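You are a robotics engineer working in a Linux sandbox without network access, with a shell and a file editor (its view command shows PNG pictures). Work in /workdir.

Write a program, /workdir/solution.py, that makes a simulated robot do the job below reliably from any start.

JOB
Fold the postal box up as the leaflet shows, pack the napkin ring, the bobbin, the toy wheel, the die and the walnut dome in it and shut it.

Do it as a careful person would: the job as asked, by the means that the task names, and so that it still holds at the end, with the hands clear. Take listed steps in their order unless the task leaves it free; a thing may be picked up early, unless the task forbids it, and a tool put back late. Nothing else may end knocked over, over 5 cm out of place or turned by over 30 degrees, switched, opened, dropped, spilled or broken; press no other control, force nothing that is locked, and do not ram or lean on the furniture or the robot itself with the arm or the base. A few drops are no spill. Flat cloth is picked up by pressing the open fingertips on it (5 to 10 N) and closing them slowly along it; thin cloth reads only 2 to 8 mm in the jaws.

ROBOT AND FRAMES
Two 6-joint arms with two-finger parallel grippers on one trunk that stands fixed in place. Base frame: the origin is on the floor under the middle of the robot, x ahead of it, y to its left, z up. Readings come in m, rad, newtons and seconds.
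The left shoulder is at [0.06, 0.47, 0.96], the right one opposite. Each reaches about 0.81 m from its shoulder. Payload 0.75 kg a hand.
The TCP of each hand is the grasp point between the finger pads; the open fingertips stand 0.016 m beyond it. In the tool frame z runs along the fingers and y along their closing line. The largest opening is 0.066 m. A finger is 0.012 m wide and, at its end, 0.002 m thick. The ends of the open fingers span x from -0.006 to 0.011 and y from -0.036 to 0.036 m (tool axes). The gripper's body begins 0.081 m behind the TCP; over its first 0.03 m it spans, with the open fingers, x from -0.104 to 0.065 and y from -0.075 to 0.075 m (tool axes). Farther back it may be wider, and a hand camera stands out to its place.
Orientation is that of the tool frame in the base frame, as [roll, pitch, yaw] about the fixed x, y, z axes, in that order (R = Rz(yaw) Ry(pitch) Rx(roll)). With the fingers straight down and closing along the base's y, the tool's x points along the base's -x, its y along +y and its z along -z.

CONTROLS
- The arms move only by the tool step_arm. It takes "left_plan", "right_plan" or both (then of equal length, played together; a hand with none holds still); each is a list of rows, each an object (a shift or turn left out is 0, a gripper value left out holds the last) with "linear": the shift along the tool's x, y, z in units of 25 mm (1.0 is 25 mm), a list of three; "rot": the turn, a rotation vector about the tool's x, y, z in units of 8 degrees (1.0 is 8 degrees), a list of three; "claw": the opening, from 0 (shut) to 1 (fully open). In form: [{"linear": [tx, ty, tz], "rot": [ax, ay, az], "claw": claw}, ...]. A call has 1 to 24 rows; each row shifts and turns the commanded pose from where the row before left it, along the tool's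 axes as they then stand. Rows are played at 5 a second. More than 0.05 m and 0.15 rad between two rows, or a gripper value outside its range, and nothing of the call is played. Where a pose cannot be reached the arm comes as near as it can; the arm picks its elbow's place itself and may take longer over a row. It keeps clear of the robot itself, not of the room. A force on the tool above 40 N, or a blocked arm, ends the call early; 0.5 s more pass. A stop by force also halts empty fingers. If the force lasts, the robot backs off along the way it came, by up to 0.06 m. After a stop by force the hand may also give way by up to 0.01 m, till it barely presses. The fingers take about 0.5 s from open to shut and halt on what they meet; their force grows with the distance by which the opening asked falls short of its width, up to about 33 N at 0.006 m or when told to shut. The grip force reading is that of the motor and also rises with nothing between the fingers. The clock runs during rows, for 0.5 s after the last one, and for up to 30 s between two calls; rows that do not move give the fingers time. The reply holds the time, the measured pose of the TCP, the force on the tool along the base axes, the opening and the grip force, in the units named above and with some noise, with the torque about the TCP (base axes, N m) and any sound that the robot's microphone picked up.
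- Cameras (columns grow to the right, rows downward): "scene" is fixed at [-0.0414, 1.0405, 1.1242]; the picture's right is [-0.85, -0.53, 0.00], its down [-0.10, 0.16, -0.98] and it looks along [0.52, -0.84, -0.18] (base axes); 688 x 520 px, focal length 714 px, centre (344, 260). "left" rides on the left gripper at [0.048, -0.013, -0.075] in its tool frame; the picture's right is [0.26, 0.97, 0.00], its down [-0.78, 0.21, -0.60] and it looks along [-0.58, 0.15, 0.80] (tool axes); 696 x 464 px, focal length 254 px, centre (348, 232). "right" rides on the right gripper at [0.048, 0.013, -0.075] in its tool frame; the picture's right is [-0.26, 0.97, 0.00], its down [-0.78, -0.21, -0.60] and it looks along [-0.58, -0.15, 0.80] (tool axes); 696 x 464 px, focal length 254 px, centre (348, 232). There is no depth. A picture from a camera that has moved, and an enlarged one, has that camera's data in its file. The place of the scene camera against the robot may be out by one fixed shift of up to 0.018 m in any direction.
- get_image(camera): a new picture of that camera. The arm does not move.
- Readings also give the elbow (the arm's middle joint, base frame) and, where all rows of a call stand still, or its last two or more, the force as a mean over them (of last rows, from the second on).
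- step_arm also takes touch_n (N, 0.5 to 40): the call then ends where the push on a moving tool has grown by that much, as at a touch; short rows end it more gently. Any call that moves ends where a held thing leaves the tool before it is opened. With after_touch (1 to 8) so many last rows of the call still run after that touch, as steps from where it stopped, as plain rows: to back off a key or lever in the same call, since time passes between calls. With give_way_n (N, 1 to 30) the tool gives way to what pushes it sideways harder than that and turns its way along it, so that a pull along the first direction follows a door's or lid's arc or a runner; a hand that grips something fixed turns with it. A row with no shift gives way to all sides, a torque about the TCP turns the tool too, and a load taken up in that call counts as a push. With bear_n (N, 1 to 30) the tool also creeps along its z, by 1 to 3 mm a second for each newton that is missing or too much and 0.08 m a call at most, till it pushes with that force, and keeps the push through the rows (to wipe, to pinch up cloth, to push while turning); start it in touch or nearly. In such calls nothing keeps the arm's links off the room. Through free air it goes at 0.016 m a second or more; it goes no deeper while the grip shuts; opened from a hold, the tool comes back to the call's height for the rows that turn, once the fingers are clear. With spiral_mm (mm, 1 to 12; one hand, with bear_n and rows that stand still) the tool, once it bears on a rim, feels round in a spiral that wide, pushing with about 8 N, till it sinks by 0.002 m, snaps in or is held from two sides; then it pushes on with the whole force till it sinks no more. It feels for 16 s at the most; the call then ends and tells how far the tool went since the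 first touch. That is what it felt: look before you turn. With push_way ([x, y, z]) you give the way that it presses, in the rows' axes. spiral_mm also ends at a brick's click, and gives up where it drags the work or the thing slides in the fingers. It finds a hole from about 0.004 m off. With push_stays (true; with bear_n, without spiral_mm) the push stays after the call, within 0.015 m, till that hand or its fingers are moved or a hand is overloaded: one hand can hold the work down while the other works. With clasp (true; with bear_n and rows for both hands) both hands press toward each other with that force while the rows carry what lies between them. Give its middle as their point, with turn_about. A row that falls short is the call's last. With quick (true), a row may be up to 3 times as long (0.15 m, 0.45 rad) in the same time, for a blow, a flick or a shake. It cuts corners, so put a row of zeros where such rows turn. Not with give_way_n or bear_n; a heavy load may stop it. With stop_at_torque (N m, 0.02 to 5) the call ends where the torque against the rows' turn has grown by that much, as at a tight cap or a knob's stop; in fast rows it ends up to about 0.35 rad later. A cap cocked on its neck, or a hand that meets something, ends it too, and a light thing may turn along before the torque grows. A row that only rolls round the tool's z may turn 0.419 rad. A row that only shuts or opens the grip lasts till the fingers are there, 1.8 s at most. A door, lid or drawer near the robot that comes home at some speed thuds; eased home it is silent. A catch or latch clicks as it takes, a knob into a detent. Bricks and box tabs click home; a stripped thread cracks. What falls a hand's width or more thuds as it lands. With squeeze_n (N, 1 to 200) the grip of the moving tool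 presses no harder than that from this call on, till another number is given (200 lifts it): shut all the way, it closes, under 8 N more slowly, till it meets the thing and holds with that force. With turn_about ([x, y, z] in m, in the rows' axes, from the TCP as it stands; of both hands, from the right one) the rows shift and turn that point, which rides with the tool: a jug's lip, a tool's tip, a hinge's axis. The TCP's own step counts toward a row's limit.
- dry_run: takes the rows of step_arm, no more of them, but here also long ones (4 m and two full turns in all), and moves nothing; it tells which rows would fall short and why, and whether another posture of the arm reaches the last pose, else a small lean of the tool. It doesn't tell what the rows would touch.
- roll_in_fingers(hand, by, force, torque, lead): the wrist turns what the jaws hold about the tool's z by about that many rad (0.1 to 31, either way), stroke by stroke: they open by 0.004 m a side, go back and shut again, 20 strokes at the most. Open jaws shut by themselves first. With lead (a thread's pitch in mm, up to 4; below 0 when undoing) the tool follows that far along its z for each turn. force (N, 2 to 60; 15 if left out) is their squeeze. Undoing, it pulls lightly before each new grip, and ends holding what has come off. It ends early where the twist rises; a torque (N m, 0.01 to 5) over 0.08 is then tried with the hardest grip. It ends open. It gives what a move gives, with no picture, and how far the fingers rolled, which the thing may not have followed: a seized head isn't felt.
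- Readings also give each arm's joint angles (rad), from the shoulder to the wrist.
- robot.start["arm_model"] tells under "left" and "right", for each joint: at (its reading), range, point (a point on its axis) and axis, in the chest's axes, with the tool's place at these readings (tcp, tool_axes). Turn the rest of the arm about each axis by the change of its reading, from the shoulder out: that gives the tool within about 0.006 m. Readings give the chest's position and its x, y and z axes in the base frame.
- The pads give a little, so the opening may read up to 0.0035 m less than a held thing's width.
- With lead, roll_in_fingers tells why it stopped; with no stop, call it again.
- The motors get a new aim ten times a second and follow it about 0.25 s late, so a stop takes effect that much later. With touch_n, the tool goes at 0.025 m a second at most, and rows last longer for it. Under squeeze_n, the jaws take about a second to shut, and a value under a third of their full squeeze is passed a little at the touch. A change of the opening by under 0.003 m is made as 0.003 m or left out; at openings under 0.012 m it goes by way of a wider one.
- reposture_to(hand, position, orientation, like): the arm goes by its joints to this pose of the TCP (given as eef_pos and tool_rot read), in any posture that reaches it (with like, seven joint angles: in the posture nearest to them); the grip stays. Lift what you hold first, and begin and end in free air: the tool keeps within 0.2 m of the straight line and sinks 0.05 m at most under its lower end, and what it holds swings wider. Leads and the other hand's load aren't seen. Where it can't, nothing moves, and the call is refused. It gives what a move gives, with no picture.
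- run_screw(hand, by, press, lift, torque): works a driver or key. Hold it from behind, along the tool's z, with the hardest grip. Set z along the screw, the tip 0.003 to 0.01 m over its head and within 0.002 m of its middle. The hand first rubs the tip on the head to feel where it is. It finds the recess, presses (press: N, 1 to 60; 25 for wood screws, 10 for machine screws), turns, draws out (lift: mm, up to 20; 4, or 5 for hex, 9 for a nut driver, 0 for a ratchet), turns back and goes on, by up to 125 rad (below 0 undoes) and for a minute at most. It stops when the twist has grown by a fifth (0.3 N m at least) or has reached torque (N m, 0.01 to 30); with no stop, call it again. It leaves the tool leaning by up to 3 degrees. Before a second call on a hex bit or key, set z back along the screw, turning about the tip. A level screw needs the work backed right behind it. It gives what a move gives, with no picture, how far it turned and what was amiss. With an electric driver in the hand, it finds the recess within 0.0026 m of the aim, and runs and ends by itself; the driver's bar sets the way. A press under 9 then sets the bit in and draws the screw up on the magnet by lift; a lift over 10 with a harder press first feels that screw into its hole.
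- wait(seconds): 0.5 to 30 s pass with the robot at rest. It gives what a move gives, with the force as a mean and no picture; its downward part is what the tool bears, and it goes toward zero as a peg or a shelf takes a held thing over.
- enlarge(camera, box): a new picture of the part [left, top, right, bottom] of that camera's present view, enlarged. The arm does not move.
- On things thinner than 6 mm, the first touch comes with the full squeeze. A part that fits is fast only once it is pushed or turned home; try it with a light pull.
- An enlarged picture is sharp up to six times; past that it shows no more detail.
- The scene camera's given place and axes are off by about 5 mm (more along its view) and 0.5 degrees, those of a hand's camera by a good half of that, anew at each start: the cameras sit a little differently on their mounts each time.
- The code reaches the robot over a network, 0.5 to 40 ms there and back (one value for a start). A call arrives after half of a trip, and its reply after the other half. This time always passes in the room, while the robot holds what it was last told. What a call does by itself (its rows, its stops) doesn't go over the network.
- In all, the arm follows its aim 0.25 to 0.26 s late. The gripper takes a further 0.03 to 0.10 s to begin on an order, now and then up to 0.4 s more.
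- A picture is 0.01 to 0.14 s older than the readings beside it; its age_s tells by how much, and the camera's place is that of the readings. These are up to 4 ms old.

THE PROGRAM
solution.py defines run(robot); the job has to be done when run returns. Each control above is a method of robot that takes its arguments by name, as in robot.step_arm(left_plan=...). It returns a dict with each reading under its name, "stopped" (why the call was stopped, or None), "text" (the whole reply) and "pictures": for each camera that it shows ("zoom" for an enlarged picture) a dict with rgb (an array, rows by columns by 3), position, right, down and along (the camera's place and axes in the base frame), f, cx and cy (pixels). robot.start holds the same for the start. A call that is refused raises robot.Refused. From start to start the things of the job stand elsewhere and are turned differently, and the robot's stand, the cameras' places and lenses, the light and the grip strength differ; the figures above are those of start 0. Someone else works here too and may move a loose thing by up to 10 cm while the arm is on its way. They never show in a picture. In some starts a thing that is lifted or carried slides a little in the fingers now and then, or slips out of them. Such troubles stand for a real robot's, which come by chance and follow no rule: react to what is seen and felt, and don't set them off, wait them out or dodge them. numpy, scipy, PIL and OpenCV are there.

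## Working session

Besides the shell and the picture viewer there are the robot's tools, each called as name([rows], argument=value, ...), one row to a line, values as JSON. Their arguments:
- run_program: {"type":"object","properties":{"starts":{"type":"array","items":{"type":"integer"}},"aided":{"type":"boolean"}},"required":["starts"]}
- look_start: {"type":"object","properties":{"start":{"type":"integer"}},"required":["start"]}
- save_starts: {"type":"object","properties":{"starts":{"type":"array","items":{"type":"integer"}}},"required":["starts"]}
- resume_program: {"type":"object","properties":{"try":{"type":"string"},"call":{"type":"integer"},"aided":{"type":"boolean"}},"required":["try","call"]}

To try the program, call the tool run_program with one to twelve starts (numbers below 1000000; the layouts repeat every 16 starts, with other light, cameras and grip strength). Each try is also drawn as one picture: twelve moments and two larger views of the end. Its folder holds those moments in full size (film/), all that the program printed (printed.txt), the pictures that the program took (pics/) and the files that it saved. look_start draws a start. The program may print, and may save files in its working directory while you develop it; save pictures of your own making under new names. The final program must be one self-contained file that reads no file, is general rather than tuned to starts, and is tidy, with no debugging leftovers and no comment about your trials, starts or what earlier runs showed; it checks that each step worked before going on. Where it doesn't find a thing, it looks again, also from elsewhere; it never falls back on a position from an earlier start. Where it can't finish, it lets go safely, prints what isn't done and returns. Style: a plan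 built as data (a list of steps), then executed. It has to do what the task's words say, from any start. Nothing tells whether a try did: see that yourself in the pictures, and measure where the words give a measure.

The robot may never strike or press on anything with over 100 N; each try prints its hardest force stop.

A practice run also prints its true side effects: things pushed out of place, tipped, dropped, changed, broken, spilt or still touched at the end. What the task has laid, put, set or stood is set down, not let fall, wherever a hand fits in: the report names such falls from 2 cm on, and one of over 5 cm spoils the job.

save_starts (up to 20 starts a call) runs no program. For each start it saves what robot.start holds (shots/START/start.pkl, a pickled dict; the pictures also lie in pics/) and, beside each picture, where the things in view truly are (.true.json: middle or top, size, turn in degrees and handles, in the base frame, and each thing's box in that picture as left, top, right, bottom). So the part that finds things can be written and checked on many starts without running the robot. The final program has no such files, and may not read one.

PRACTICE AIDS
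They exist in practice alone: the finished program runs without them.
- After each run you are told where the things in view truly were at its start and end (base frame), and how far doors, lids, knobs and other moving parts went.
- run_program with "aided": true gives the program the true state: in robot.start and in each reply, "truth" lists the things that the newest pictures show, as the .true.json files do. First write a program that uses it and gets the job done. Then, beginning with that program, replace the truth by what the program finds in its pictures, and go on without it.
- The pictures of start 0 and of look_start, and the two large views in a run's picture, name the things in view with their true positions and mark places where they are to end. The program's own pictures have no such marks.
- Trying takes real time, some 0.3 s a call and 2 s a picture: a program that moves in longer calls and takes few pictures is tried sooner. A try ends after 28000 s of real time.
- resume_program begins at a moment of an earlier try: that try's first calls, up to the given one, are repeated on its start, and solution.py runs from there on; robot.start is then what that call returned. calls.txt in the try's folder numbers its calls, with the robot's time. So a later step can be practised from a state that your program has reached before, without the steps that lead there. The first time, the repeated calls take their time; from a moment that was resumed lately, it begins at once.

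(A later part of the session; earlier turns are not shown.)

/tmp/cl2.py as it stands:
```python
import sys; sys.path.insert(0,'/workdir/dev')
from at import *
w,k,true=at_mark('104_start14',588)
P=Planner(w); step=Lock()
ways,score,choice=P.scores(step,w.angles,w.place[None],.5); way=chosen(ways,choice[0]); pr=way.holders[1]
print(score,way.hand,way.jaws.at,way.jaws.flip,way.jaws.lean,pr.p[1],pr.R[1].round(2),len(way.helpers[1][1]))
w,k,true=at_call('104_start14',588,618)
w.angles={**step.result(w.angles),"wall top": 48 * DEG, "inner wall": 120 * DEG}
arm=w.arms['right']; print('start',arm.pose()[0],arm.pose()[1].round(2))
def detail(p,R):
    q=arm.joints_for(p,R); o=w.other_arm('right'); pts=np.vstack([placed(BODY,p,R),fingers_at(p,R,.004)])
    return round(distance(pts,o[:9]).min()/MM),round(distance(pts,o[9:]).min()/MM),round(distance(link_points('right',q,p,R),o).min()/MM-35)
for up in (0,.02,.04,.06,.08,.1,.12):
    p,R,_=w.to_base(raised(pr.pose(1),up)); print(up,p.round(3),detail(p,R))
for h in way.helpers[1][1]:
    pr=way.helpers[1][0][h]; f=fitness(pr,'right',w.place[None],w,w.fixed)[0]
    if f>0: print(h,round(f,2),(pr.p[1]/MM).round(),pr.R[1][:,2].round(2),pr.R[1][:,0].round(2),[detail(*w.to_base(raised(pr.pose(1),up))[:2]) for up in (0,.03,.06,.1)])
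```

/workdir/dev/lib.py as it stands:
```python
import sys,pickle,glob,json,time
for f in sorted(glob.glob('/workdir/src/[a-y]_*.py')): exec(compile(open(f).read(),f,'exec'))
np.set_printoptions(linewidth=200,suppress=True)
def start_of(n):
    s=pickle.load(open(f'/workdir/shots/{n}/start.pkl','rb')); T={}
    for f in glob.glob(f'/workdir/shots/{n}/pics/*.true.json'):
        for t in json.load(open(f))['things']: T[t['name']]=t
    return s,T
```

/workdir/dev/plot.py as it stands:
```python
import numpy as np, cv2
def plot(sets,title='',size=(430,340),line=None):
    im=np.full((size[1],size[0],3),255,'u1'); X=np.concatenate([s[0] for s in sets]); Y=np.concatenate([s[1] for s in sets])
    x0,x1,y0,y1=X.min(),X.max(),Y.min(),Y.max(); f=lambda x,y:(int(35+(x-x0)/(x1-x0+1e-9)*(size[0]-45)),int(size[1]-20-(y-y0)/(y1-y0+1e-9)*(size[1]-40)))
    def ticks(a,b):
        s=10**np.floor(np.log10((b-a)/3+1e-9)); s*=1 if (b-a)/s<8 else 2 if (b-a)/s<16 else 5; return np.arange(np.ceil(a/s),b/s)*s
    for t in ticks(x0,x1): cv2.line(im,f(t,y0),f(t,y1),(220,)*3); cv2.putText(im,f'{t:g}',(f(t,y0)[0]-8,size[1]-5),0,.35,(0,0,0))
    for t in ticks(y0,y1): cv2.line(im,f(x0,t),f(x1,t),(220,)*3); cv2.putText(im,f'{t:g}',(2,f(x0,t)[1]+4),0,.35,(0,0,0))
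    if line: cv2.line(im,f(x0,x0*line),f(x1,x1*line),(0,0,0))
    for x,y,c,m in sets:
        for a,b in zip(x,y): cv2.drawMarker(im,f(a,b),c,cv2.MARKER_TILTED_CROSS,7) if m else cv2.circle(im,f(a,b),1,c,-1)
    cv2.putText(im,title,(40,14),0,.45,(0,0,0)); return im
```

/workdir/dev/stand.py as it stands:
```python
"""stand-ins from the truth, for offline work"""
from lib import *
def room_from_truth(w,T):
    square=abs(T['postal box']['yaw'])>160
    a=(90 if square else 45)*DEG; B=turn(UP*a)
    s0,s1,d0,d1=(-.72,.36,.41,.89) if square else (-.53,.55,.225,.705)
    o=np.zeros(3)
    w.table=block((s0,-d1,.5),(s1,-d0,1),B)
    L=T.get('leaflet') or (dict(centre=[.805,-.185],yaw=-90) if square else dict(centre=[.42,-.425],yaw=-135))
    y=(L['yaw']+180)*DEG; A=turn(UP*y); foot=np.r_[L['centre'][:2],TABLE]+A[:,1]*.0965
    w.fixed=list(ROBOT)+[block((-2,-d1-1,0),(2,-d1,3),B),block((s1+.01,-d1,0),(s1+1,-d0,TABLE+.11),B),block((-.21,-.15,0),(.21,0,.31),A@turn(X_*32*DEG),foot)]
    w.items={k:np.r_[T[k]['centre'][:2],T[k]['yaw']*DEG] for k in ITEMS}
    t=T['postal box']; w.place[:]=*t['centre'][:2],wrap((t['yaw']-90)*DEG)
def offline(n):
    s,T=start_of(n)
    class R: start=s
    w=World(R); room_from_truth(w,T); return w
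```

```bash
cd /workdir && cat dev/at.py && cat dev/rig.py | head -120 && OMP_NUM_THREADS=1 python /tmp/cl2.py
```

```text
"""a world as it was at a mark"""
from shots import *
import lib
def at_mark(run,n):
    w=World(_R); d,arms,last,true,k=pickle.load(open(glob.glob(f'/workdir/runs/{run}*/mark{n}.pkl')[0],'rb'))
    w.x[:]=d.pop('x'); w.__dict__.update(d)
    for h,a in w.arms.items():
        a.__dict__.update(arms[h]); a.view=View(_S['pictures'][h]); a.view.hidden=grown(finger_mask(a.view,a,OPEN),12)
    return w,k,true
from shots import _R,_S
def at_call(run,mark,n):
    """a world at a mark, with the arms as they stood after call n"""
    w,k,true=at_mark(run,mark)
    for e in pickle.load(open(glob.glob(f'/workdir/runs/{run}*/log.pkl')[0],'rb')):
        if e['n']<=n:
            a=w.arms[e['h']]; a.q=np.array(e['r'][e['h']+'_joint angles'])[JOINTS]; a.goal=e['goal']; a.width=a.opening=e['r'][e['h']+'_grip_width']
    return w,k,true
from lib import *
import lib, traceback
from stand import room_from_truth
class Counted:
    """counts the robot's calls so that a try can be resumed at a mark"""
    def __init__(s,robot,n=0): s.r=robot; s.n=n; s.start=robot.start; s.Refused=robot.Refused; s.truth={}; s.clock=0
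    def __getattr__(s,k):
        if k.startswith('_'): raise AttributeError(k)
        def call(**o):
            s.n+=1; r=getattr(s.r,k)(**o); s.clock=r.get('clock',s.clock)
            if r.get('pictures'): s.truth={t['name']:t for t in r.get('truth',[])}; TRUE.update(s.truth)
            for l in r['text'].split('\n'):
                if re.search('(?i)sound|microphone|click|thud|crack',l): print('   SOUND',s.n,l[:100])
            if k=='step_arm' and 'w' in OPT:
                h='left' if 'left_plan' in o else 'right'; a=OPT['w'].arms[h]
                LOG.append(dict(n=s.n,h=h,aim=inverse(h,*a.command),goal=a.goal.copy(),sense=a.sense.copy(),bias=a.bias.copy(),trim=a.trim.copy(),boost=a.boost,rows=len(o[h+'_plan']),r={k:v for k,v in r.items() if k.startswith(h) or k in('stopped','clock')},by=sys._getframe(3).f_code.co_name))
            for key in r:
                if 'out of reach' in key: print('   CLIP',s.n,r[key][:100])
            if r.get('stopped'): print('   STOP',s.n,r['stopped'][:120])
            return r
        return call
LOG=[]; LAST={}; SHOTS=[]; TRUE={}; OPT=dict(level=1,sync=True,scene=False)
def tell(w):
    d={k[11:]:round(t['now']) for k,t in w.robot.truth.items() if 'now' in t}
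    for k,t in w.robot.truth.items():
        if k=='postal box': d['box']=(*t['centre'][:2],(t['yaw']-90)%360,t['tilt'])
        if k in ITEMS: d[k]=(*t['centre'],t['tilt'])
    def differs(a,b): return a!=b if np.isscalar(a) or np.isscalar(b) else (np.abs(np.subtract(a,b))>([.0025,.0025,1.5 if a[2]>1 else .002,1.5])).any()
    ch={k:v for k,v in d.items() if differs(LAST.get(k,0),v)}; LAST.update(ch)
    if ch: print('   T',w.robot.n,str(ch).replace("'",''))
_picture=World.picture
def picture(w,hand):
    pic=_picture(w,hand); n=w.robot.n
    cv2.imwrite(f'p{n:04d}.png',pic['rgb'][...,::-1])
    if hand=='scene': tell(w); return pic
    a=w.arms[hand]
    SHOTS.append(dict(n=n,hand=hand,pic={k:v for k,v in pic.items() if k!='rgb'},cam=w.camera(hand),x=w.x.copy(),P=w.P.copy(),angles=dict(w.angles),q=a.q.copy(),width=a.width,mount=a.mount,travel=a.travel,truth=dict(TRUE),shown=list(w.robot.truth),tag=sys._getframe(1).f_code.co_name,step=OPT.get('step'),items=pickle.loads(pickle.dumps((w.items,w.packed)))))
    tell(w); return pic
World.picture=picture
def true_angles(w): return {**w.angles,**{k[11:]:t['now']*DEG for k,t in TRUE.items() if 'now' in t and k[11:] in PANELS}}
def true_place(): t=TRUE['postal box']; return np.r_[t['centre'][:2],wrap((t['yaw']-90)*DEG)]
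def scene_shot(w):
    pic=OPT['scenepic']; c,R=stated_camera(pic); t,B=box_frame(w.place)
    px,d=project(pic,c,R,t+B@(-.04,0,.06)); h=pic['f']*.17/d
    box=[int(max(0,px[0]-h*1.3)),int(max(0,px[1]-h)),int(min(688,px[0]+h*1.3)),int(min(520,px[1]+h))]
    z=w.robot.enlarge(camera='scene',box=box)['pictures']['zoom']; cv2.imwrite(f's{w.robot.n:04d}.png',z['rgb'][...,::-1]); tell(w)
def note(w,arm,tag,level=1):
    if w is None: print('     ',tag,arm.force.round()); return
    t=[(w.point_in_box(arm.tip(f))/MM).round(1) for f in (1,-1)]; g=arm.pose(arm.goal); p=arm.pose()
    B=box_frame(w.place)[1]
    print(f'  {w.robot.n} {tag}: {arm.hand[0]} tips {t[0]} {t[1]} lag {((g[0]-p[0])@B/MM).round(1)} F {(arm.force@B).round()} w {arm.width/MM:.1f}/{arm.opening/MM:.1f} sq {arm.squeeze:.0f}'.replace('  ',' ').replace('  ',' '))
    if level>1 and OPT['level']>1:
        if OPT['scene']: scene_shot(w)
        else: w.picture(arm.hand)
def report(w,route):
    B=w.table[1]; f=lambda pl:f'{(pl[:2]@B[:2,:2]*[1,-1]).round(3)} {pl[2]/DEG:.0f}'
    pl,ways,ch,_,c=route[0]; way=chosen(ways,ch)
    print(f'  route from {f(w.place)} ->',f(pl) if (pl!=w.place).any() else 'here',way.hand,f'cost {way.cost:.2f} score {1.3-c**(1/3):.2f}',{k:v for k,v in way.__dict__.items() if k in('most','flip','tilt','grip','top','figures')},(way.jaws.flip,way.jaws.lean) if hasattr(way,'jaws') else '')
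def seen(w,hand,fit,free):
    if SHOTS: SHOTS[-1]['free']=list(free)
    if fit is None: print(f'  {w.robot.n} look: no fit'); return
    ta=true_angles(w); x=w.x+fit['gain']@fit['x'][:6]; e=x[36:]-true_place() if TRUE else np.zeros(3)
    print(f"  {w.robot.n} look {hand[0]} n {fit['count']} good {fit['good']:.2f}{'' if fit['sound'] else ' UNSOUND'} dx {(fit['x'][:3]/MM).round(1)} err {(e[:2]/MM).round(1)} {wrap(e[2])/DEG:.1f}",{k:(round(fit['angles'][k]/DEG),round(ta[k]/DEG) if 'postal box '+k in w.robot.truth else None) for k in free} or '')
def measure(w,hand,free,doubt):
    view=View(w.picture(hand)); print(f'  doubt {doubt:.1f}',end=''); return w.match(hand,view,free)
def note_room(found,angle,before,behind,ends,score,at,heading): print(f'  room angle {angle/DEG:.1f} before {before:.3f} behind {behind:.3f} ends {np.round(ends,2)} leaflet {score:.2f} {at.round(3)} {heading/DEG:.0f}')
def item_error(w,name,at): return ((at[:2]-TRUE[name]['centre'][:2]-(w.place-true_place())[:2])/MM).round(1) if name in TRUE else ''
def note_items(w,fits): print('  items',' '.join(f'{k[:3]} {c:.1f} {s:.2f} {item_error(w,k,at)}' for k,(c,s,at) in fits.items()))
def note_spot(w,name,score,at,costs):
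    if SHOTS: SHOTS[-1]['name']=name
    print(f'  {w.robot.n} spot {name} {score:.2f} moved {((at-w.items[name])[:2]/MM).round(1)} err {item_error(w,name,at)}',{k[:3]:round(float(v),1) for k,v in costs.items()})
_stock=take_stock
def counted_stock(w,step):
    OPT['fails']=OPT.get('fails',0)+1
    if OPT['fails']>OPT.get('maxfails',2): raise SystemExit
    _stock(w,step)
lib.take_stock=counted_stock; lib.note_room=note_room; lib.note_items=note_items; lib.note_spot=note_spot
lib.note=note; lib.report=report; lib.seen=seen; lib.measure=measure
def state(w,k):
    d={k:v for k,v in w.__dict__.items() if k not in('robot','arms')}
    return pickle.dumps((d,{h:{k:v for k,v in a.__dict__.items() if k not in('robot','errors','view','other')} for h,a in w.arms.items()},LAST,TRUE,k))
def mark(w,k,extra=''):
    open(f'mark{w.robot.n}.pkl','wb').write(state(w,k)); print('MARK',w.robot.n,f'{w.robot.clock:.0f}s {time.time()-OPT["t0"]:.0f}s  [{k}]',extra); done()
def begin(robot,run=None,call=0,**opt):
    sys.stdout=open('out.txt','w',buffering=1); OPT.update(opt,t0=time.time())
    w=World(Counted(robot,call)); k=0; OPT['w']=w
    if run:
        d,arms,last,true,k=pickle.load(open(glob.glob(f'/workdir/runs/{run}*/mark{call}.pkl')[0],'rb'))
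        w.x[:]=d.pop('x'); w.__dict__.update(d); LAST.update(last); TRUE.update(true)
        for h,a in w.arms.items():
            a.__dict__.update(arms[h])
            if 'doubt' not in arms[h]: a.bias=np.zeros(6); a.doubt[:6,:6]*=2
        pics=pickle.load(open(glob.glob(f'/workdir/runs/{run}*/pics.pkl')[0],'rb'))
    else: pics=robot.start['pictures']; TRUE.update({t['name']:t for t in robot.start.get('truth',[])})
    pickle.dump(pics,open('pics.pkl','wb')); OPT['scenepic']=pics['scene']
    for h,a in w.arms.items(): a.view=View(pics[h]); a.view.hidden=grown(finger_mask(a.view,a,OPEN),12)
    return w,k
def truth_survey(w):
    pics=w.robot.start['pictures']
    for h,a in w.arms.items(): a.mount,g=fit_mount(pics[h],h,a.width); print(h,g)
    room_from_truth(w,TRUE); w.disturbed(.005,.02); w.rest('left'); w.inspect('right'); w.rest('right'); w.inspect('left')
def go(w,k0,k1=99,levels={},plan=None):
    plan=plan or make_plan(); P=Planner(w)
    try:
        for k in range(k0,min(k1,len(plan))):
            OPT['step']=k; OPT['level']=levels.get(k,1); mark(w,k,plan[k].what); carry_out(w,P,plan[k:])
        mark(w,k+1,'end')
    except (Exception,SystemExit): traceback.print_exc(file=sys.stdout,limit=-3,chain=False)
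    finally: done()
def whole(robot,k1=99,levels={},**opt):
    w,k=begin(robot,**opt)
    try: survey(w)
    except Exception: traceback.print_exc(file=sys.stdout); return done()
    go(w,0,k1,levels)
    for h in HANDS:
        with suppress(Failed): w.rest(h)
def done(): pickle.dump(SHOTS,open('shots.pkl','wb')); pickle.dump(LOG,open('log.pkl','wb'))
[0.83888339] left [ 0.0867 -0.022   0.    ] 1 0 [0.0784244  0.06852212 0.06361238] [[ 0.91  0.36  0.22]
 [ 0.42 -0.77 -0.48]
 [-0.    0.53 -0.85]] 8
start [ 0.40130722 -0.07083216  0.95312024] [[ 0.88 -0.31  0.37]
 [-0.4  -0.89  0.21]
 [ 0.26 -0.33 -0.9 ]]
0 [0.41  0.099 0.805] (12, 13, 44)
0.02 [0.41  0.099 0.825] (4, 15, 44)
0.04 [0.41  0.099 0.845] (-5, 15, 44)
0.06 [0.41  0.099 0.865] (-10, 15, 44)
0.08 [0.41  0.099 0.885] (-14, 15, 44)
0.1 [0.41  0.099 0.905] (-14, 15, 44)
0.12 [0.41  0.099 0.925] (-6, 26, 44)
58 0.88 [83. 71. 64.] [ 0.22 -0.48 -0.85] [-0.91 -0.42  0.  ] [(12, 14, 47), (-6, 15, 47), (-14, 15, 47), (-19, 15, 47)]
59 1.02 [78. 69. 64.] [ 0.22 -0.48 -0.85] [ 0.91  0.42 -0.  ] [(12, 13, 44), (-5, 15, 44), (-10, 15, 44), (-14, 15, 44)]
66 0.83 [83. 73. 63.] [ 0.28 -0.59 -0.75] [-0.91 -0.42 -0.  ] [(26, 22, 70), (10, 17, 70), (-6, 15, 70), (-10, 15, 70)]
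67 0.83 [78. 70. 63.] [ 0.28 -0.59 -0.75] [ 0.91  0.42 -0.  ] [(26, 20, 69), (9, 16, 69), (-5, 15, 69), (-5, 15, 69)]
```

```bash
cd /workdir && cat src/d_arm.py
```

```text
# ---------------------------------------------------------------- the arms

JOINTS = [0, 1, 3, 4, 5, 6]     # the six real joints among the seven readings
STIFFNESS = np.array([140, 265, 250, 55, 170, 24])              # N m / rad
DRAG = np.array([2, 20, 6, 2.5, 3.5, 2.5]) * 1e-3               # lag of a joint that moves on, rad
PRESSED_DRAG = np.array([2, 10, 5, 3, 5, 3]) * 1e-3             # the same while a press takes the arm's weight
PRESSED_BIAS = np.array([0, 16, -6, 0, 0, 0]) * 1e-3
SLACK = np.array([1.2, 5, 6, 3.5, 4, 4]) * 1e-3                 # how much the lag differs from place to place
OPEN = 0.066                    # largest opening
TIP = np.array([2.75, 0, 16]) * MM                              # between the fingertips, tool frame


def shoulder(hand):
    return np.array([0.06, 0.47 if hand == "left" else -0.47, 0.96])


def forward(hand, q):
    """TCP, tool axes and Jacobian at these joint angles."""
    s = -1 if hand == "left" else 1
    p, R, points, spin = shoulder(hand), np.eye(3), [], []
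    links = ((0, 0, 0), (0.06, 0, 0.3), (0, 0, 0.3), (0, 0, 0), (0, 0, 0), (0, 0, 0.2))
    for angle, axis, link in zip(q, (s * UP, Y_, Y_, s * UP, Y_, s * UP), links):
        points.append(p)
        spin.append(R @ axis)
        R = R @ turn(axis * angle)
        p = p + R @ link
    return p, R, np.vstack([np.cross(spin, p - np.array(points)).T, np.array(spin).T])


def inverse(hand, p, R):
    """Joint angles (elbow up, wrist bent down) for tool poses; NaN where they are out of reach."""
    s = -1 if hand == "left" else 1
    w = p - 0.2 * R[..., 2] - shoulder(hand)
    r = np.hypot(w[..., 0], w[..., 1])
    far, upper, bend = np.hypot(r, w[..., 2]), np.hypot(0.06, 0.3), np.arctan2(0.06, 0.3)
    with np.errstate(invalid="ignore"):
        lift = np.arctan2(r, w[..., 2]) - np.arccos((upper ** 2 + far ** 2 - 0.09) / (2 * upper * far)) - bend
        elbow = np.pi - np.arccos((upper ** 2 + 0.09 - far ** 2) / (0.6 * upper)) + bend
    waist = np.arctan2(w[..., 1], w[..., 0])
    cw, sw, ce, se = np.cos(waist), np.sin(waist), np.cos(lift + elbow), np.sin(lift + elbow)
    forearm = np.stack([np.stack(row, -1) for row in (
        (cw * ce, sw * ce, -se), (-sw, cw, 0 * cw), (cw * se, sw * se, ce))], -2)
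    M = forearm @ R
    return np.stack([s * waist, lift, elbow, s * np.arctan2(M[..., 1, 2], M[..., 0, 2]),
                     np.arccos(np.clip(M[..., 2, 2], -1, 1)), s * np.arctan2(M[..., 2, 1], -M[..., 2, 0])], -1)


def sag(q):
    """The lag that the arm's own weight causes."""
    return np.array([0, -8 - 22 * np.sin(q[1] + 0.2), -5, 0, 0, 0]) * 1e-3


def force_of(J, lag):
    """The force that a lag of the three big joints stands for."""
    return np.linalg.solve(J[:3, :3].T, (STIFFNESS * lag)[:3])


class Arm:
    """One arm: its readings, its calibration, and moves that allow for its joints' friction."""

    def __init__(self, robot, hand, errors):
        self.robot, self.hand = robot, hand
        self.errors = errors    # joint offsets, tool shift, base shift, and what is left over near here
        self.clicked = False
        self.read(robot.start)
        self.doubt = np.diag(np.r_[np.zeros(6), SLACK ** 2])    # covariance of the command's shift and turn, and the bias
        self.guess_command(sag(self.q) / 2)
        self.goal = self.q.copy()
        self.opening = OPEN
        self.sense = np.zeros(6)                                # the way that each joint last moved
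        self.bias = np.zeros(6)                                 # lag that is left in free air near here
        self.trim = np.zeros(6)                                 # lag that is left under a press
        self.boost = 0.0                                        # force that a press has fallen short by
        self.lead = np.zeros(6)                                 # how far the last aim lay beyond the goal
        self.travel = 0.0
        self.eased = 0                                          # how often a pinning press was too hard and was eased
        self.mount = nominal_mount(hand)
        self.load = None                                        # the name and the width of what it carries
        self.other = None                                       # the other arm
        self.view = None                                        # a view with the open fingers in it

    def read(self, reply):
        h = self.hand
        R = Rotation.from_euler("xyz", reply[h + "_tool_rot"]).as_matrix()
        self.q = inverse(h, np.array(reply[h + "_eef_pos"]), R)
        joints = np.array(reply[h + "_joint angles"])[JOINTS]
        if not np.abs(self.q - joints).max() < 0.02:
            self.q = joints
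        self.force = np.array(reply.get(h + "_mean force", reply[h + "_force"]))
        self.torque = np.array(reply[h + "_wrist_torque"])
        self.width = reply[h + "_grip_width"]
        self.squeeze = reply[h + "_finger_force"]
        self.clicked |= bool(re.search("heard:.*click", reply["text"]))

    def guess_command(self, lead):
        """Rows count from the robot's commanded pose, which is not told. It lies about so far beyond the joints."""
        self.command = forward(self.hand, self.q + lead)[:2]
        self.doubt[:6] = self.doubt[:, :6] = 0
        self.doubt[:6, :6] = np.diag([4 * MM] * 3 + [0.015] * 3) ** 2

    def forget(self, share):
        """The bias holds less well, the farther the arm goes."""
        keep = np.r_[np.ones(6), np.full(6, np.exp(-share))]
        self.bias = self.bias * keep[6:]
        self.doubt = self.doubt * np.outer(keep, keep) + np.diag(np.r_[SLACK, SLACK] ** 2 * (1 - keep ** 2))

    def pose(self, q=None):
        """Best estimate of the true TCP and tool axes."""
        e = self.errors
        p, R, _ = forward(self.hand, (self.q if q is None else q) + e[:6])
        return p + R @ e[6:9] + e[9:12] + e[12:15], turn(e[15:18]) @ R

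    def tip(self, finger=0):
        """Where a fingertip (1 or -1 along the tool's y), or the point between them, is."""
        p, R = self.pose()
        return p + R @ (TIP + Y_ * finger * self.width / 2)

    def joints_for(self, p, R):
        e = self.errors
        R = turn(-e[15:18]) @ R
        return inverse(self.hand, p - R @ e[6:9] - e[9:12] - e[12:15], R) - e[:6]

    def rows(self, q, opening, force=0.0, finger=0, shove=np.zeros(3)):
        """Rows that lead on to these joint angles, with what friction and a press on a fingertip ask for."""
        change = q - self.goal
        self.sense = np.clip(self.sense + change / 0.002, -1, 1)
        self.travel += np.abs(change).max()
        self.forget(np.abs(change).max())
        self.goal = q
        _, R, J = forward(self.hand, q)
        lever = R @ (TIP + Y_ * finger * self.width / 2)
        aim = q + sag(q) + self.bias + self.trim + DRAG * self.sense
        if force:
            load = -J.T @ np.r_[UP, cross(lever, UP)] / STIFFNESS
            aim += min(force / 14, 1) * PRESSED_BIAS + (PRESSED_DRAG - DRAG) * self.sense
            aim += load * force + load * (self.boost + force_of(J, self.trim)[2]) * [1, 1, 1, 0, 0, 0]
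        aim += J.T @ np.r_[shove, cross(lever, shove)] / STIFFNESS
        self.lead = aim - q
        return self.rows_to(*forward(self.hand, aim)[:2], opening)

    def rows_to(self, p, R, opening):
        (p0, R0), rows = self.command, []
        shift, spin = p - p0, turn_of(R0.T @ R)
        n = int(max(np.linalg.norm(shift) / 0.049, np.linalg.norm(spin) / 0.145)) + 1
        for k in range(n):
            rows.append({"linear": (R0.T @ shift / n / 0.025).tolist(), "rot": (spin / n / (8 * DEG)).tolist()})
            if opening != self.opening:
                rows[-1]["claw"] = float(np.clip((self.opening + (opening - self.opening) * (k + 1) / n) / OPEN, 0, 1))
            R0 = R0 @ turn(spin / n)
        self.command, self.opening = (p, R), opening
        return rows

    def send(self, rows, **options):
        """Play rows and give the row that they were stopped in, if any. A stop leaves both arms without their aims."""
        reply, other = self.robot.step_arm(**{self.hand + "_plan": rows}, **options), self.other
        self.read(reply)
        other.read(reply)
        stopped, aim = reply["stopped"], other.command
        if stopped:
            self.goal, self.opening = self.q.copy(), self.width
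            for arm in (self, other):
                arm.guess_command(sag(arm.q) / 2)
        elif any("out of reach" in key for key in reply):       # the aim has been cut short too
            short = np.linalg.norm(self.pose(self.goal)[0] - self.pose()[0])
            self.goal = self.q.copy()
            self.guess_command(self.lead)
            if short > 0.03:
                raise Stopped(f"the {self.hand} arm could not go on")
        if self.load and (self.width < self.load[1] - 5 * MM or "left the tool" in (stopped or "")):
            name, self.load = self.load[0], None
            raise Failed(f"the {name} slipped out")
        if not stopped:
            return None
        if "left the tool" not in stopped:
            if f"({other.hand} hand)" not in stopped or other.eased > 2:
                other.goal = other.q.copy()
                raise Stopped(f"a move of the {self.hand} arm was {stopped}")
            other.eased, aim = other.eased + 1, raised(aim, 3 * MM)
        other.send(other.rows_to(*aim, other.opening))
        row = re.search(r"row (\d+)", stopped)
        return int(row[1]) if row else len(rows)

    def play(self, path, **options):
        """Go through a list of aims. Card that leaves the fingers is no reason to stay stopped."""
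        path = list(path)
        while path:
            rows, ends = [], []
            while len(ends) < len(path) and len(rows) < 19:
                rows += self.rows(*path[len(ends)])
                ends.append(len(rows))
            row = self.send(rows, **options)
            del path[:len(ends) if row is None else np.searchsorted(ends, row)]

    def line(self, poses, opening, step, spin):
        """Joint angles and openings along straight lines through poses, each (p, R) or (p, R, opening)."""
        (p0, R0), o0, path = self.pose(self.goal), self.opening, []
        for p, R, *given in poses:
            o = given[0] if given else o0 if opening is None else opening
            w = turn_of(R0.T @ R)
            n = int(max(np.linalg.norm(p - p0) / step, np.linalg.norm(w) / spin)) + 1
            for t in np.arange(1, n + 1) / n:
                q = self.joints_for(p0 + (p - p0) * t, R0 @ turn(w * t))
                if np.isnan(q).any():
                    raise Failed(f"out of the {self.hand} arm's reach")
                path.append((q, o if t == 1 else o0 + (o - o0) * t))
            p0, R0, o0 = p, R, o
        return path

    def learn(self, start):
        """After a move in free air, share the miss out between the bias and the command that is on record."""
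        if np.linalg.norm(self.pose(self.goal)[0] - self.pose()[0]) > 0.028:
            self.goal = self.q.copy()
            self.guess_command(self.lead)
            raise Failed(f"the {self.hand} arm fell short")
        (p, _, J), centre, lever = forward(self.hand, self.q), shoulder(self.hand), np.eye(6)
        lever[:3, 3:] = -skew(p - centre)
        H = np.c_[-np.linalg.lstsq(J, lever, rcond=0.01)[0], np.eye(6)]
        moved = (np.abs(self.q - start) > 0.004) & (np.abs(self.sense) == 1)
        noise = np.array([1.5, 3, 3, 2.5, 2.5, 2.5]) * np.where(moved, 1e-3, 2e-3)
        gain = self.doubt @ H.T @ np.linalg.inv(H @ self.doubt @ H.T + np.diag(noise ** 2))
        shift, spin, bias = np.split(gain @ np.clip(self.goal - self.q, -0.03, 0.03), [3, 6])
        self.command = centre + shift + turn(spin) @ (self.command[0] - centre), turn(spin) @ self.command[1]
        self.doubt = self.doubt - gain @ H @ self.doubt + np.diag([0.1 * MM] * 3 + [3e-4] * 3 + [0] * 6) ** 2
        self.bias = self.bias + bias
        self.forget(0.1)

    def move(self, poses, opening=None, step=6 * MM, spin=3 * DEG, rest=1, free=False, **options):
        """Go along straight lines through true tool poses."""
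        start, path = self.q, self.line(poses, opening, step, spin)
        self.trim, self.boost = np.zeros(6), 0.0
        self.play(path + path[-1:] * rest, **options)
        if free:
            self.learn(start)

    def press(self, poses, force, finger=0, opening=None, step=6 * MM, spin=3 * DEG, shove=np.zeros(3), **options):
        """Go through poses while a fingertip bears down; what is amiss is made up for in the next call."""
        if not self.trim.any():
            self.sense[1:3] = 0
        qs, openings = zip(*self.line(poses, opening, step, spin))
        if openings[-1] != self.opening:                        # the fingers answer a row sooner than the arm
            qs, openings = qs + qs[-1:], (self.opening,) + openings
        self.play([(q, o, force, finger, shove) for q, o in zip(qs, openings)], **options)
        self.adapt(force)

    def trace(self, poses, finger, shove, most=14.0, **options):
        """Go through poses against a load on a fingertip; what the arm is off by is made up for in the next call."""
        path = [(self.joints_for(p, R), opening, 0, finger, shove) for p, R, opening in poses]
        if np.isnan([step[0] for step in path]).any():
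            raise Failed(f"out of the {self.hand} arm's reach")
        self.play(path + path[-1:], **options)
        self.trim = self.trim + 0.5 * (self.goal - self.q)
        self.trim *= min(1, most / np.linalg.norm(force_of(forward(self.hand, self.q)[2], self.trim)))

    def insist(self, pose, finger, shove, within=2 * MM, tries=3):
        """Keep at a pose till the fingertip is there."""
        for _ in range(tries):
            if np.linalg.norm(pose[0] + pose[1] @ (TIP + Y_ * finger * self.width / 2) - self.tip(finger)) < within:
                break
            self.trace([pose], finger, shove)

    def bear(self, pose, force, finger=0, shares=(0.5, 0.85, 1)):
        """Build up a press at one pose. What the resting joints' friction holds back comes once they move."""
        for share in shares:
            self.press([pose], force * share, finger)
            self.boost = min(self.boost, 3)
            if self.force[2] > force - 2:
                break

    def adapt(self, force):
        J, miss = forward(self.hand, self.q)[2], self.goal - self.q
        miss -= np.linalg.lstsq(J, np.eye(6)[2] * (J[2] @ miss), rcond=0.01)[0]
        self.trim = np.clip(self.trim + 0.6 * miss, -0.06, 0.06)
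        self.boost = np.clip(self.boost + 0.6 * (force - self.force[2]), -14, 14)

    def swing(self, postures, opening=None):
        """A move by the joints, in free air."""
        corners = np.array([self.goal, *np.atleast_2d(postures)])
        if np.isnan(corners).any():
            raise Failed(f"out of the {self.hand} arm's reach")
        start, self.trim = self.q, np.zeros(6)
        way = np.r_[0, np.cumsum((np.abs(np.diff(corners, axis=0)) * [1, 1, 1, 0.6, 0.6, 0.6]).max(1) + 1e-9)]
        n = int(way[-1] / 0.07) + 2
        at = way[-1] * (1 - np.cos(np.pi * np.r_[1:n + 1, n] / n)) / 2
        opening = self.opening if opening is None else opening
        self.play([(np.array([np.interp(s, way, joint) for joint in corners.T]), opening) for s in at])
        self.learn(start)

    def settle(self, p, R, within=0.8 * MM, tries=3):
        """Come to rest at a pose in free air."""
        for _ in range(tries):
            self.move([(p, R)], free=True)
            now, axes_now = self.pose()
            if np.linalg.norm(now - p) < within and np.linalg.norm(turn_of(axes_now @ R.T)) < 0.7 * DEG:
                break

    def grip(self, opening, **options):
        for _ in range(2):
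            if self.send([{"linear": [0, 0, 0], "claw": opening / OPEN}, {"linear": [0, 0, 0]}], **options) is None:
                break
        self.opening = opening
```

```bash
cd /workdir && grep -n "\.body\|\.fingers\|\.outline\|\.last\b\|\.helpers\|chosen(\|choice\[" src/*.py dev/dry.py dev/rig.py | cut -c1-170; cat dev/dry.py; cat dev/dryall.sh
```

```text
src/c_vision.py:173:        pts, _, J = self.slopes(c, R, angles, free, *self.outline(c, R, angles, 5, 3, 0.5))
src/c_vision.py:221:            i, side, n = self.outline(c, R, angles, reach / 3)
src/e_space.py:135:        self.helpers = []                                       # for each task of the other hand: its ways, and which suit
src/e_space.py:136:        self.body = placed(BODY, self.p, self.R).astype("f4")
src/e_space.py:137:        self.fingers = fingers_at(self.p, self.R, self.opening).astype("f4")
src/e_space.py:138:        self.outline = np.vstack([*placed(CORNERS, self.p, self.R), *self.fingers[:, FINGER_CORNERS]])
src/e_space.py:139:        self.last = np.vstack([self.body[-1, ::3], self.fingers[-1, FINGER_CORNERS]])
src/e_space.py:147:        return min(self.body[..., 2].min() - 8 * MM, distance(self.body, solids).min(),
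src/e_space.py:148:                   distance(self.fingers, for_fingers).min())
src/e_space.py:153:        theirs = np.reshape([holder.last for holder in holders], (-1, *self.last.shape))
src/e_space.py:156:        self.role, self.helpers = role, [*self.helpers, (holders, np.flatnonzero(~near & allowed))]
src/l_plan.py:20:        gaps = np.minimum(distance(placed(way.outline, t[i], B[i]), solids).min(1),
src/l_plan.py:32:        if not all(len(suit) for _, suit in way.helpers):
src/l_plan.py:37:            for n, (holders, suit) in enumerate(way.helpers):
src/l_plan.py:43:            best[i[better]], choice[i[better]] = score[better], picked[better]
src/l_plan.py:47:def chosen(ways, choice):
src/l_plan.py:48:    way = ways[choice[0]]
src/l_plan.py:49:    way.hand, way.holders = HANDS[choice[1]], [holders[k] for (holders, _), k in zip(way.helpers, choice[2:])]
src/l_plan.py:51:        holder.hand = HANDS[1 - choice[1]]
src/l_plan.py:79:    pts = np.vstack([card_points(angles), *(way.outline for way in ways)])
src/l_plan.py:127:            score[lies > 0], choice[lies > 0] = best_ways(ways, places[lies > 0], self.world, self.world.fixed)
src/l_plan.py:135:        for k in np.unique(choice[:, 0]):
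src/l_plan.py:136:            pts, i = ways[k].outline[ways[k].outline[:, 2] < 0.042, :2], choice[:, 0] == k
src/l_plan.py:154:            here = self.scores(step, planned if stages else angles, places[:1], 0.5) if stay else (ways, [-1], choice[:1])
src/l_plan.py:158:            gaps = np.vstack([self.room_left(w, choice[k], angles, places[k], names) + slack
src/l_plan.py:170:            route.insert(0, (places[i[k]], ways[int(i[k] > 0)], choice[i[k]], angles, cost[k]))
src/l_plan.py:179:            pts.append(placed(low_points(angles, [ways[choice[0]]]), *box_frame(place)))
src/l_plan.py:208:                world.items[name] = np.r_[self.spots[k], choice[4]]
src/l_plan.py:209:                best = max(best, (min(choice[0], onward()), k), key=lambda option: option[0])
src/l_plan.py:322:                return chosen(ways, choice)
src/l_plan.py:329:                return chosen(ways, choice[0])
dev/rig.py:57:    pl,ways,ch,_,c=route[0]; way=chosen(ways,ch)
"""the planner on a layout without the robot: python dev/dry.py start..."""
import sys; sys.path.insert(0,'/workdir/dev')
from stand import *
import lib, traceback
from plot import *
V=int(os.environ.get('V',0)) if (os:=__import__('os')) else 0
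EV=[]; SNAP=[]
def sd(w,p): return (np.array(p[:2])@w.table[1][:2,:2]*[1,-1]).round(2)
def snap(w,tag): SNAP.append((tag,w.place.copy(),dict(w.angles),{k:v.copy() for k,v in {**w.items,**w.packed}.items()}))
def carry(w,name,to,slot=None):
    floor=TABLE+2*HALF*(slot is not None); c=transport(w,name,picks(w,name),to,floor)
    if c is None: raise Failed('no hand can bring '+name)
    at=w.items[name]; w.items[name]=np.r_[to[:2],c[4]]
    if slot is not None: w.packed[name]=w.items.pop(name)
    EV.append(('P' if slot is not None else 'p')+name[0]+f'{c[1][0].upper()}{abs(c[2])}:{c[0]:.1f}'); V and print('   carry',name,sd(w,at),'->',sd(w,to),c[1],c[2],round(c[0],2)); snap(w,'carry '+name); return c[1]
def slide(self,way,arm,end):
    w=self.world; EV.append(f'D{np.linalg.norm((end-w.place)[:2])*100:.0f}'); V and print('   drag',sd(w,w.place),'->',sd(w,end),round(end[2]/DEG),arm.hand)
    w.shift(end+RNG.normal(size=3)*[.005,.005,.025]); snap(w,'drag')
lib.carry=carry; Planner.slide=slide; lib.report=lambda w,r:None
def run(n):
    global RNG; RNG=np.random.default_rng(n); EV.clear(); SNAP.clear(); t0=time.time()
    w=offline(n); P=Planner(w); plan=make_plan(); snap(w,'start'); low=[]
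    try:
        for k,s in enumerate(plan):
            way=P.prepare(plan[k:]); sc=P.scores(s,w.angles,w.place[None],.5)[1][0]; low.append((round(sc,2),k))
            V and print(k,s.what,way.hand,sd(w,w.place),round(w.place[2]/DEG),round(sc,2))
            EV.append(str(k)) if EV[-1:] and not EV[-1].isdigit() else 0
            for t in range(4*isinstance(s,Pack)):
                try: s.do(w,way,P); break
                except Failed as e:
                    if t==3: raise
                    EV.append('X'); P.distrust(s,way); way=P.prepare(plan[k:])
            w.angles=s.result(w.angles); w.shift(w.place+RNG.normal(size=3)*[.002,.002,.01])
    except Failed as e: EV.append('FAILED '+s.what+': '+str(e)); snap(w,'failed')
    print(n,f'{time.time()-t0:.0f}s',' '.join(EV),'low',[(float(a),b) for a,b in sorted(low)[:3]],flush=True)
    return w
def draw(w,name):
    tiles=[]; B=w.table[1][:2,:2]
    def px(p): s,d=(np.atleast_2d(p)[:,:2]@B*[1,-1]).T; c=w.table[0][:2]@B*[1,-1]; return np.c_[190-(s-c[0])*300,100-(d-c[1])*300].round().astype('i4')
    for tag,pl,ang,items in SNAP[:20]:
        im=np.full((230,380,3),255,'u1')
        for c,R,h,_ in [w.table]+w.fixed:
            cv2.polylines(im,[cv2.convexHull(px(c+np.array(list(product((1,-1),repeat=3)))*h@R.T))],True,(150,150,150))
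        t,Bb=box_frame(pl)
        for k,(R,at) in panel_frames(ang).items(): cv2.polylines(im,[px((PANELS[k]['poly']@R[:,:2].T+at)@Bb.T+t)],True,(40,100,160))
        for k,at in items.items(): cv2.circle(im,tuple(map(int,px(at)[0])),6,(0,0,200)); cv2.putText(im,k[0],tuple(map(int,px(at)[0]+(-4,4))),0,.35,(0,0,0))
        cv2.putText(im,tag,(3,12),0,.4,(0,0,0)); tiles.append(im)
    tiles+=[tiles[0]*0]*(-len(tiles)%4); cv2.imwrite(name,np.vstack([np.hstack(tiles[i:i+4]) for i in range(0,len(tiles),4)]))
if __name__=='__main__':
    for n in map(int,sys.argv[1:]): draw(run(n),f'/tmp/dry{n}.png')
#!/bin/bash
cd /workdir; A=${1:-"1 2 3 4 5 6 7 0"}; B=${2:-"8 9 10 11 12 13 15 14"}
OMP_NUM_THREADS=1 python dev/dry.py $A > /tmp/dA.txt 2>&1 &
OMP_NUM_THREADS=1 python dev/dry.py $B > /tmp/dB.txt 2>&1; wait; cat /tmp/dA.txt /tmp/dB.txt | cut -c1-300
```

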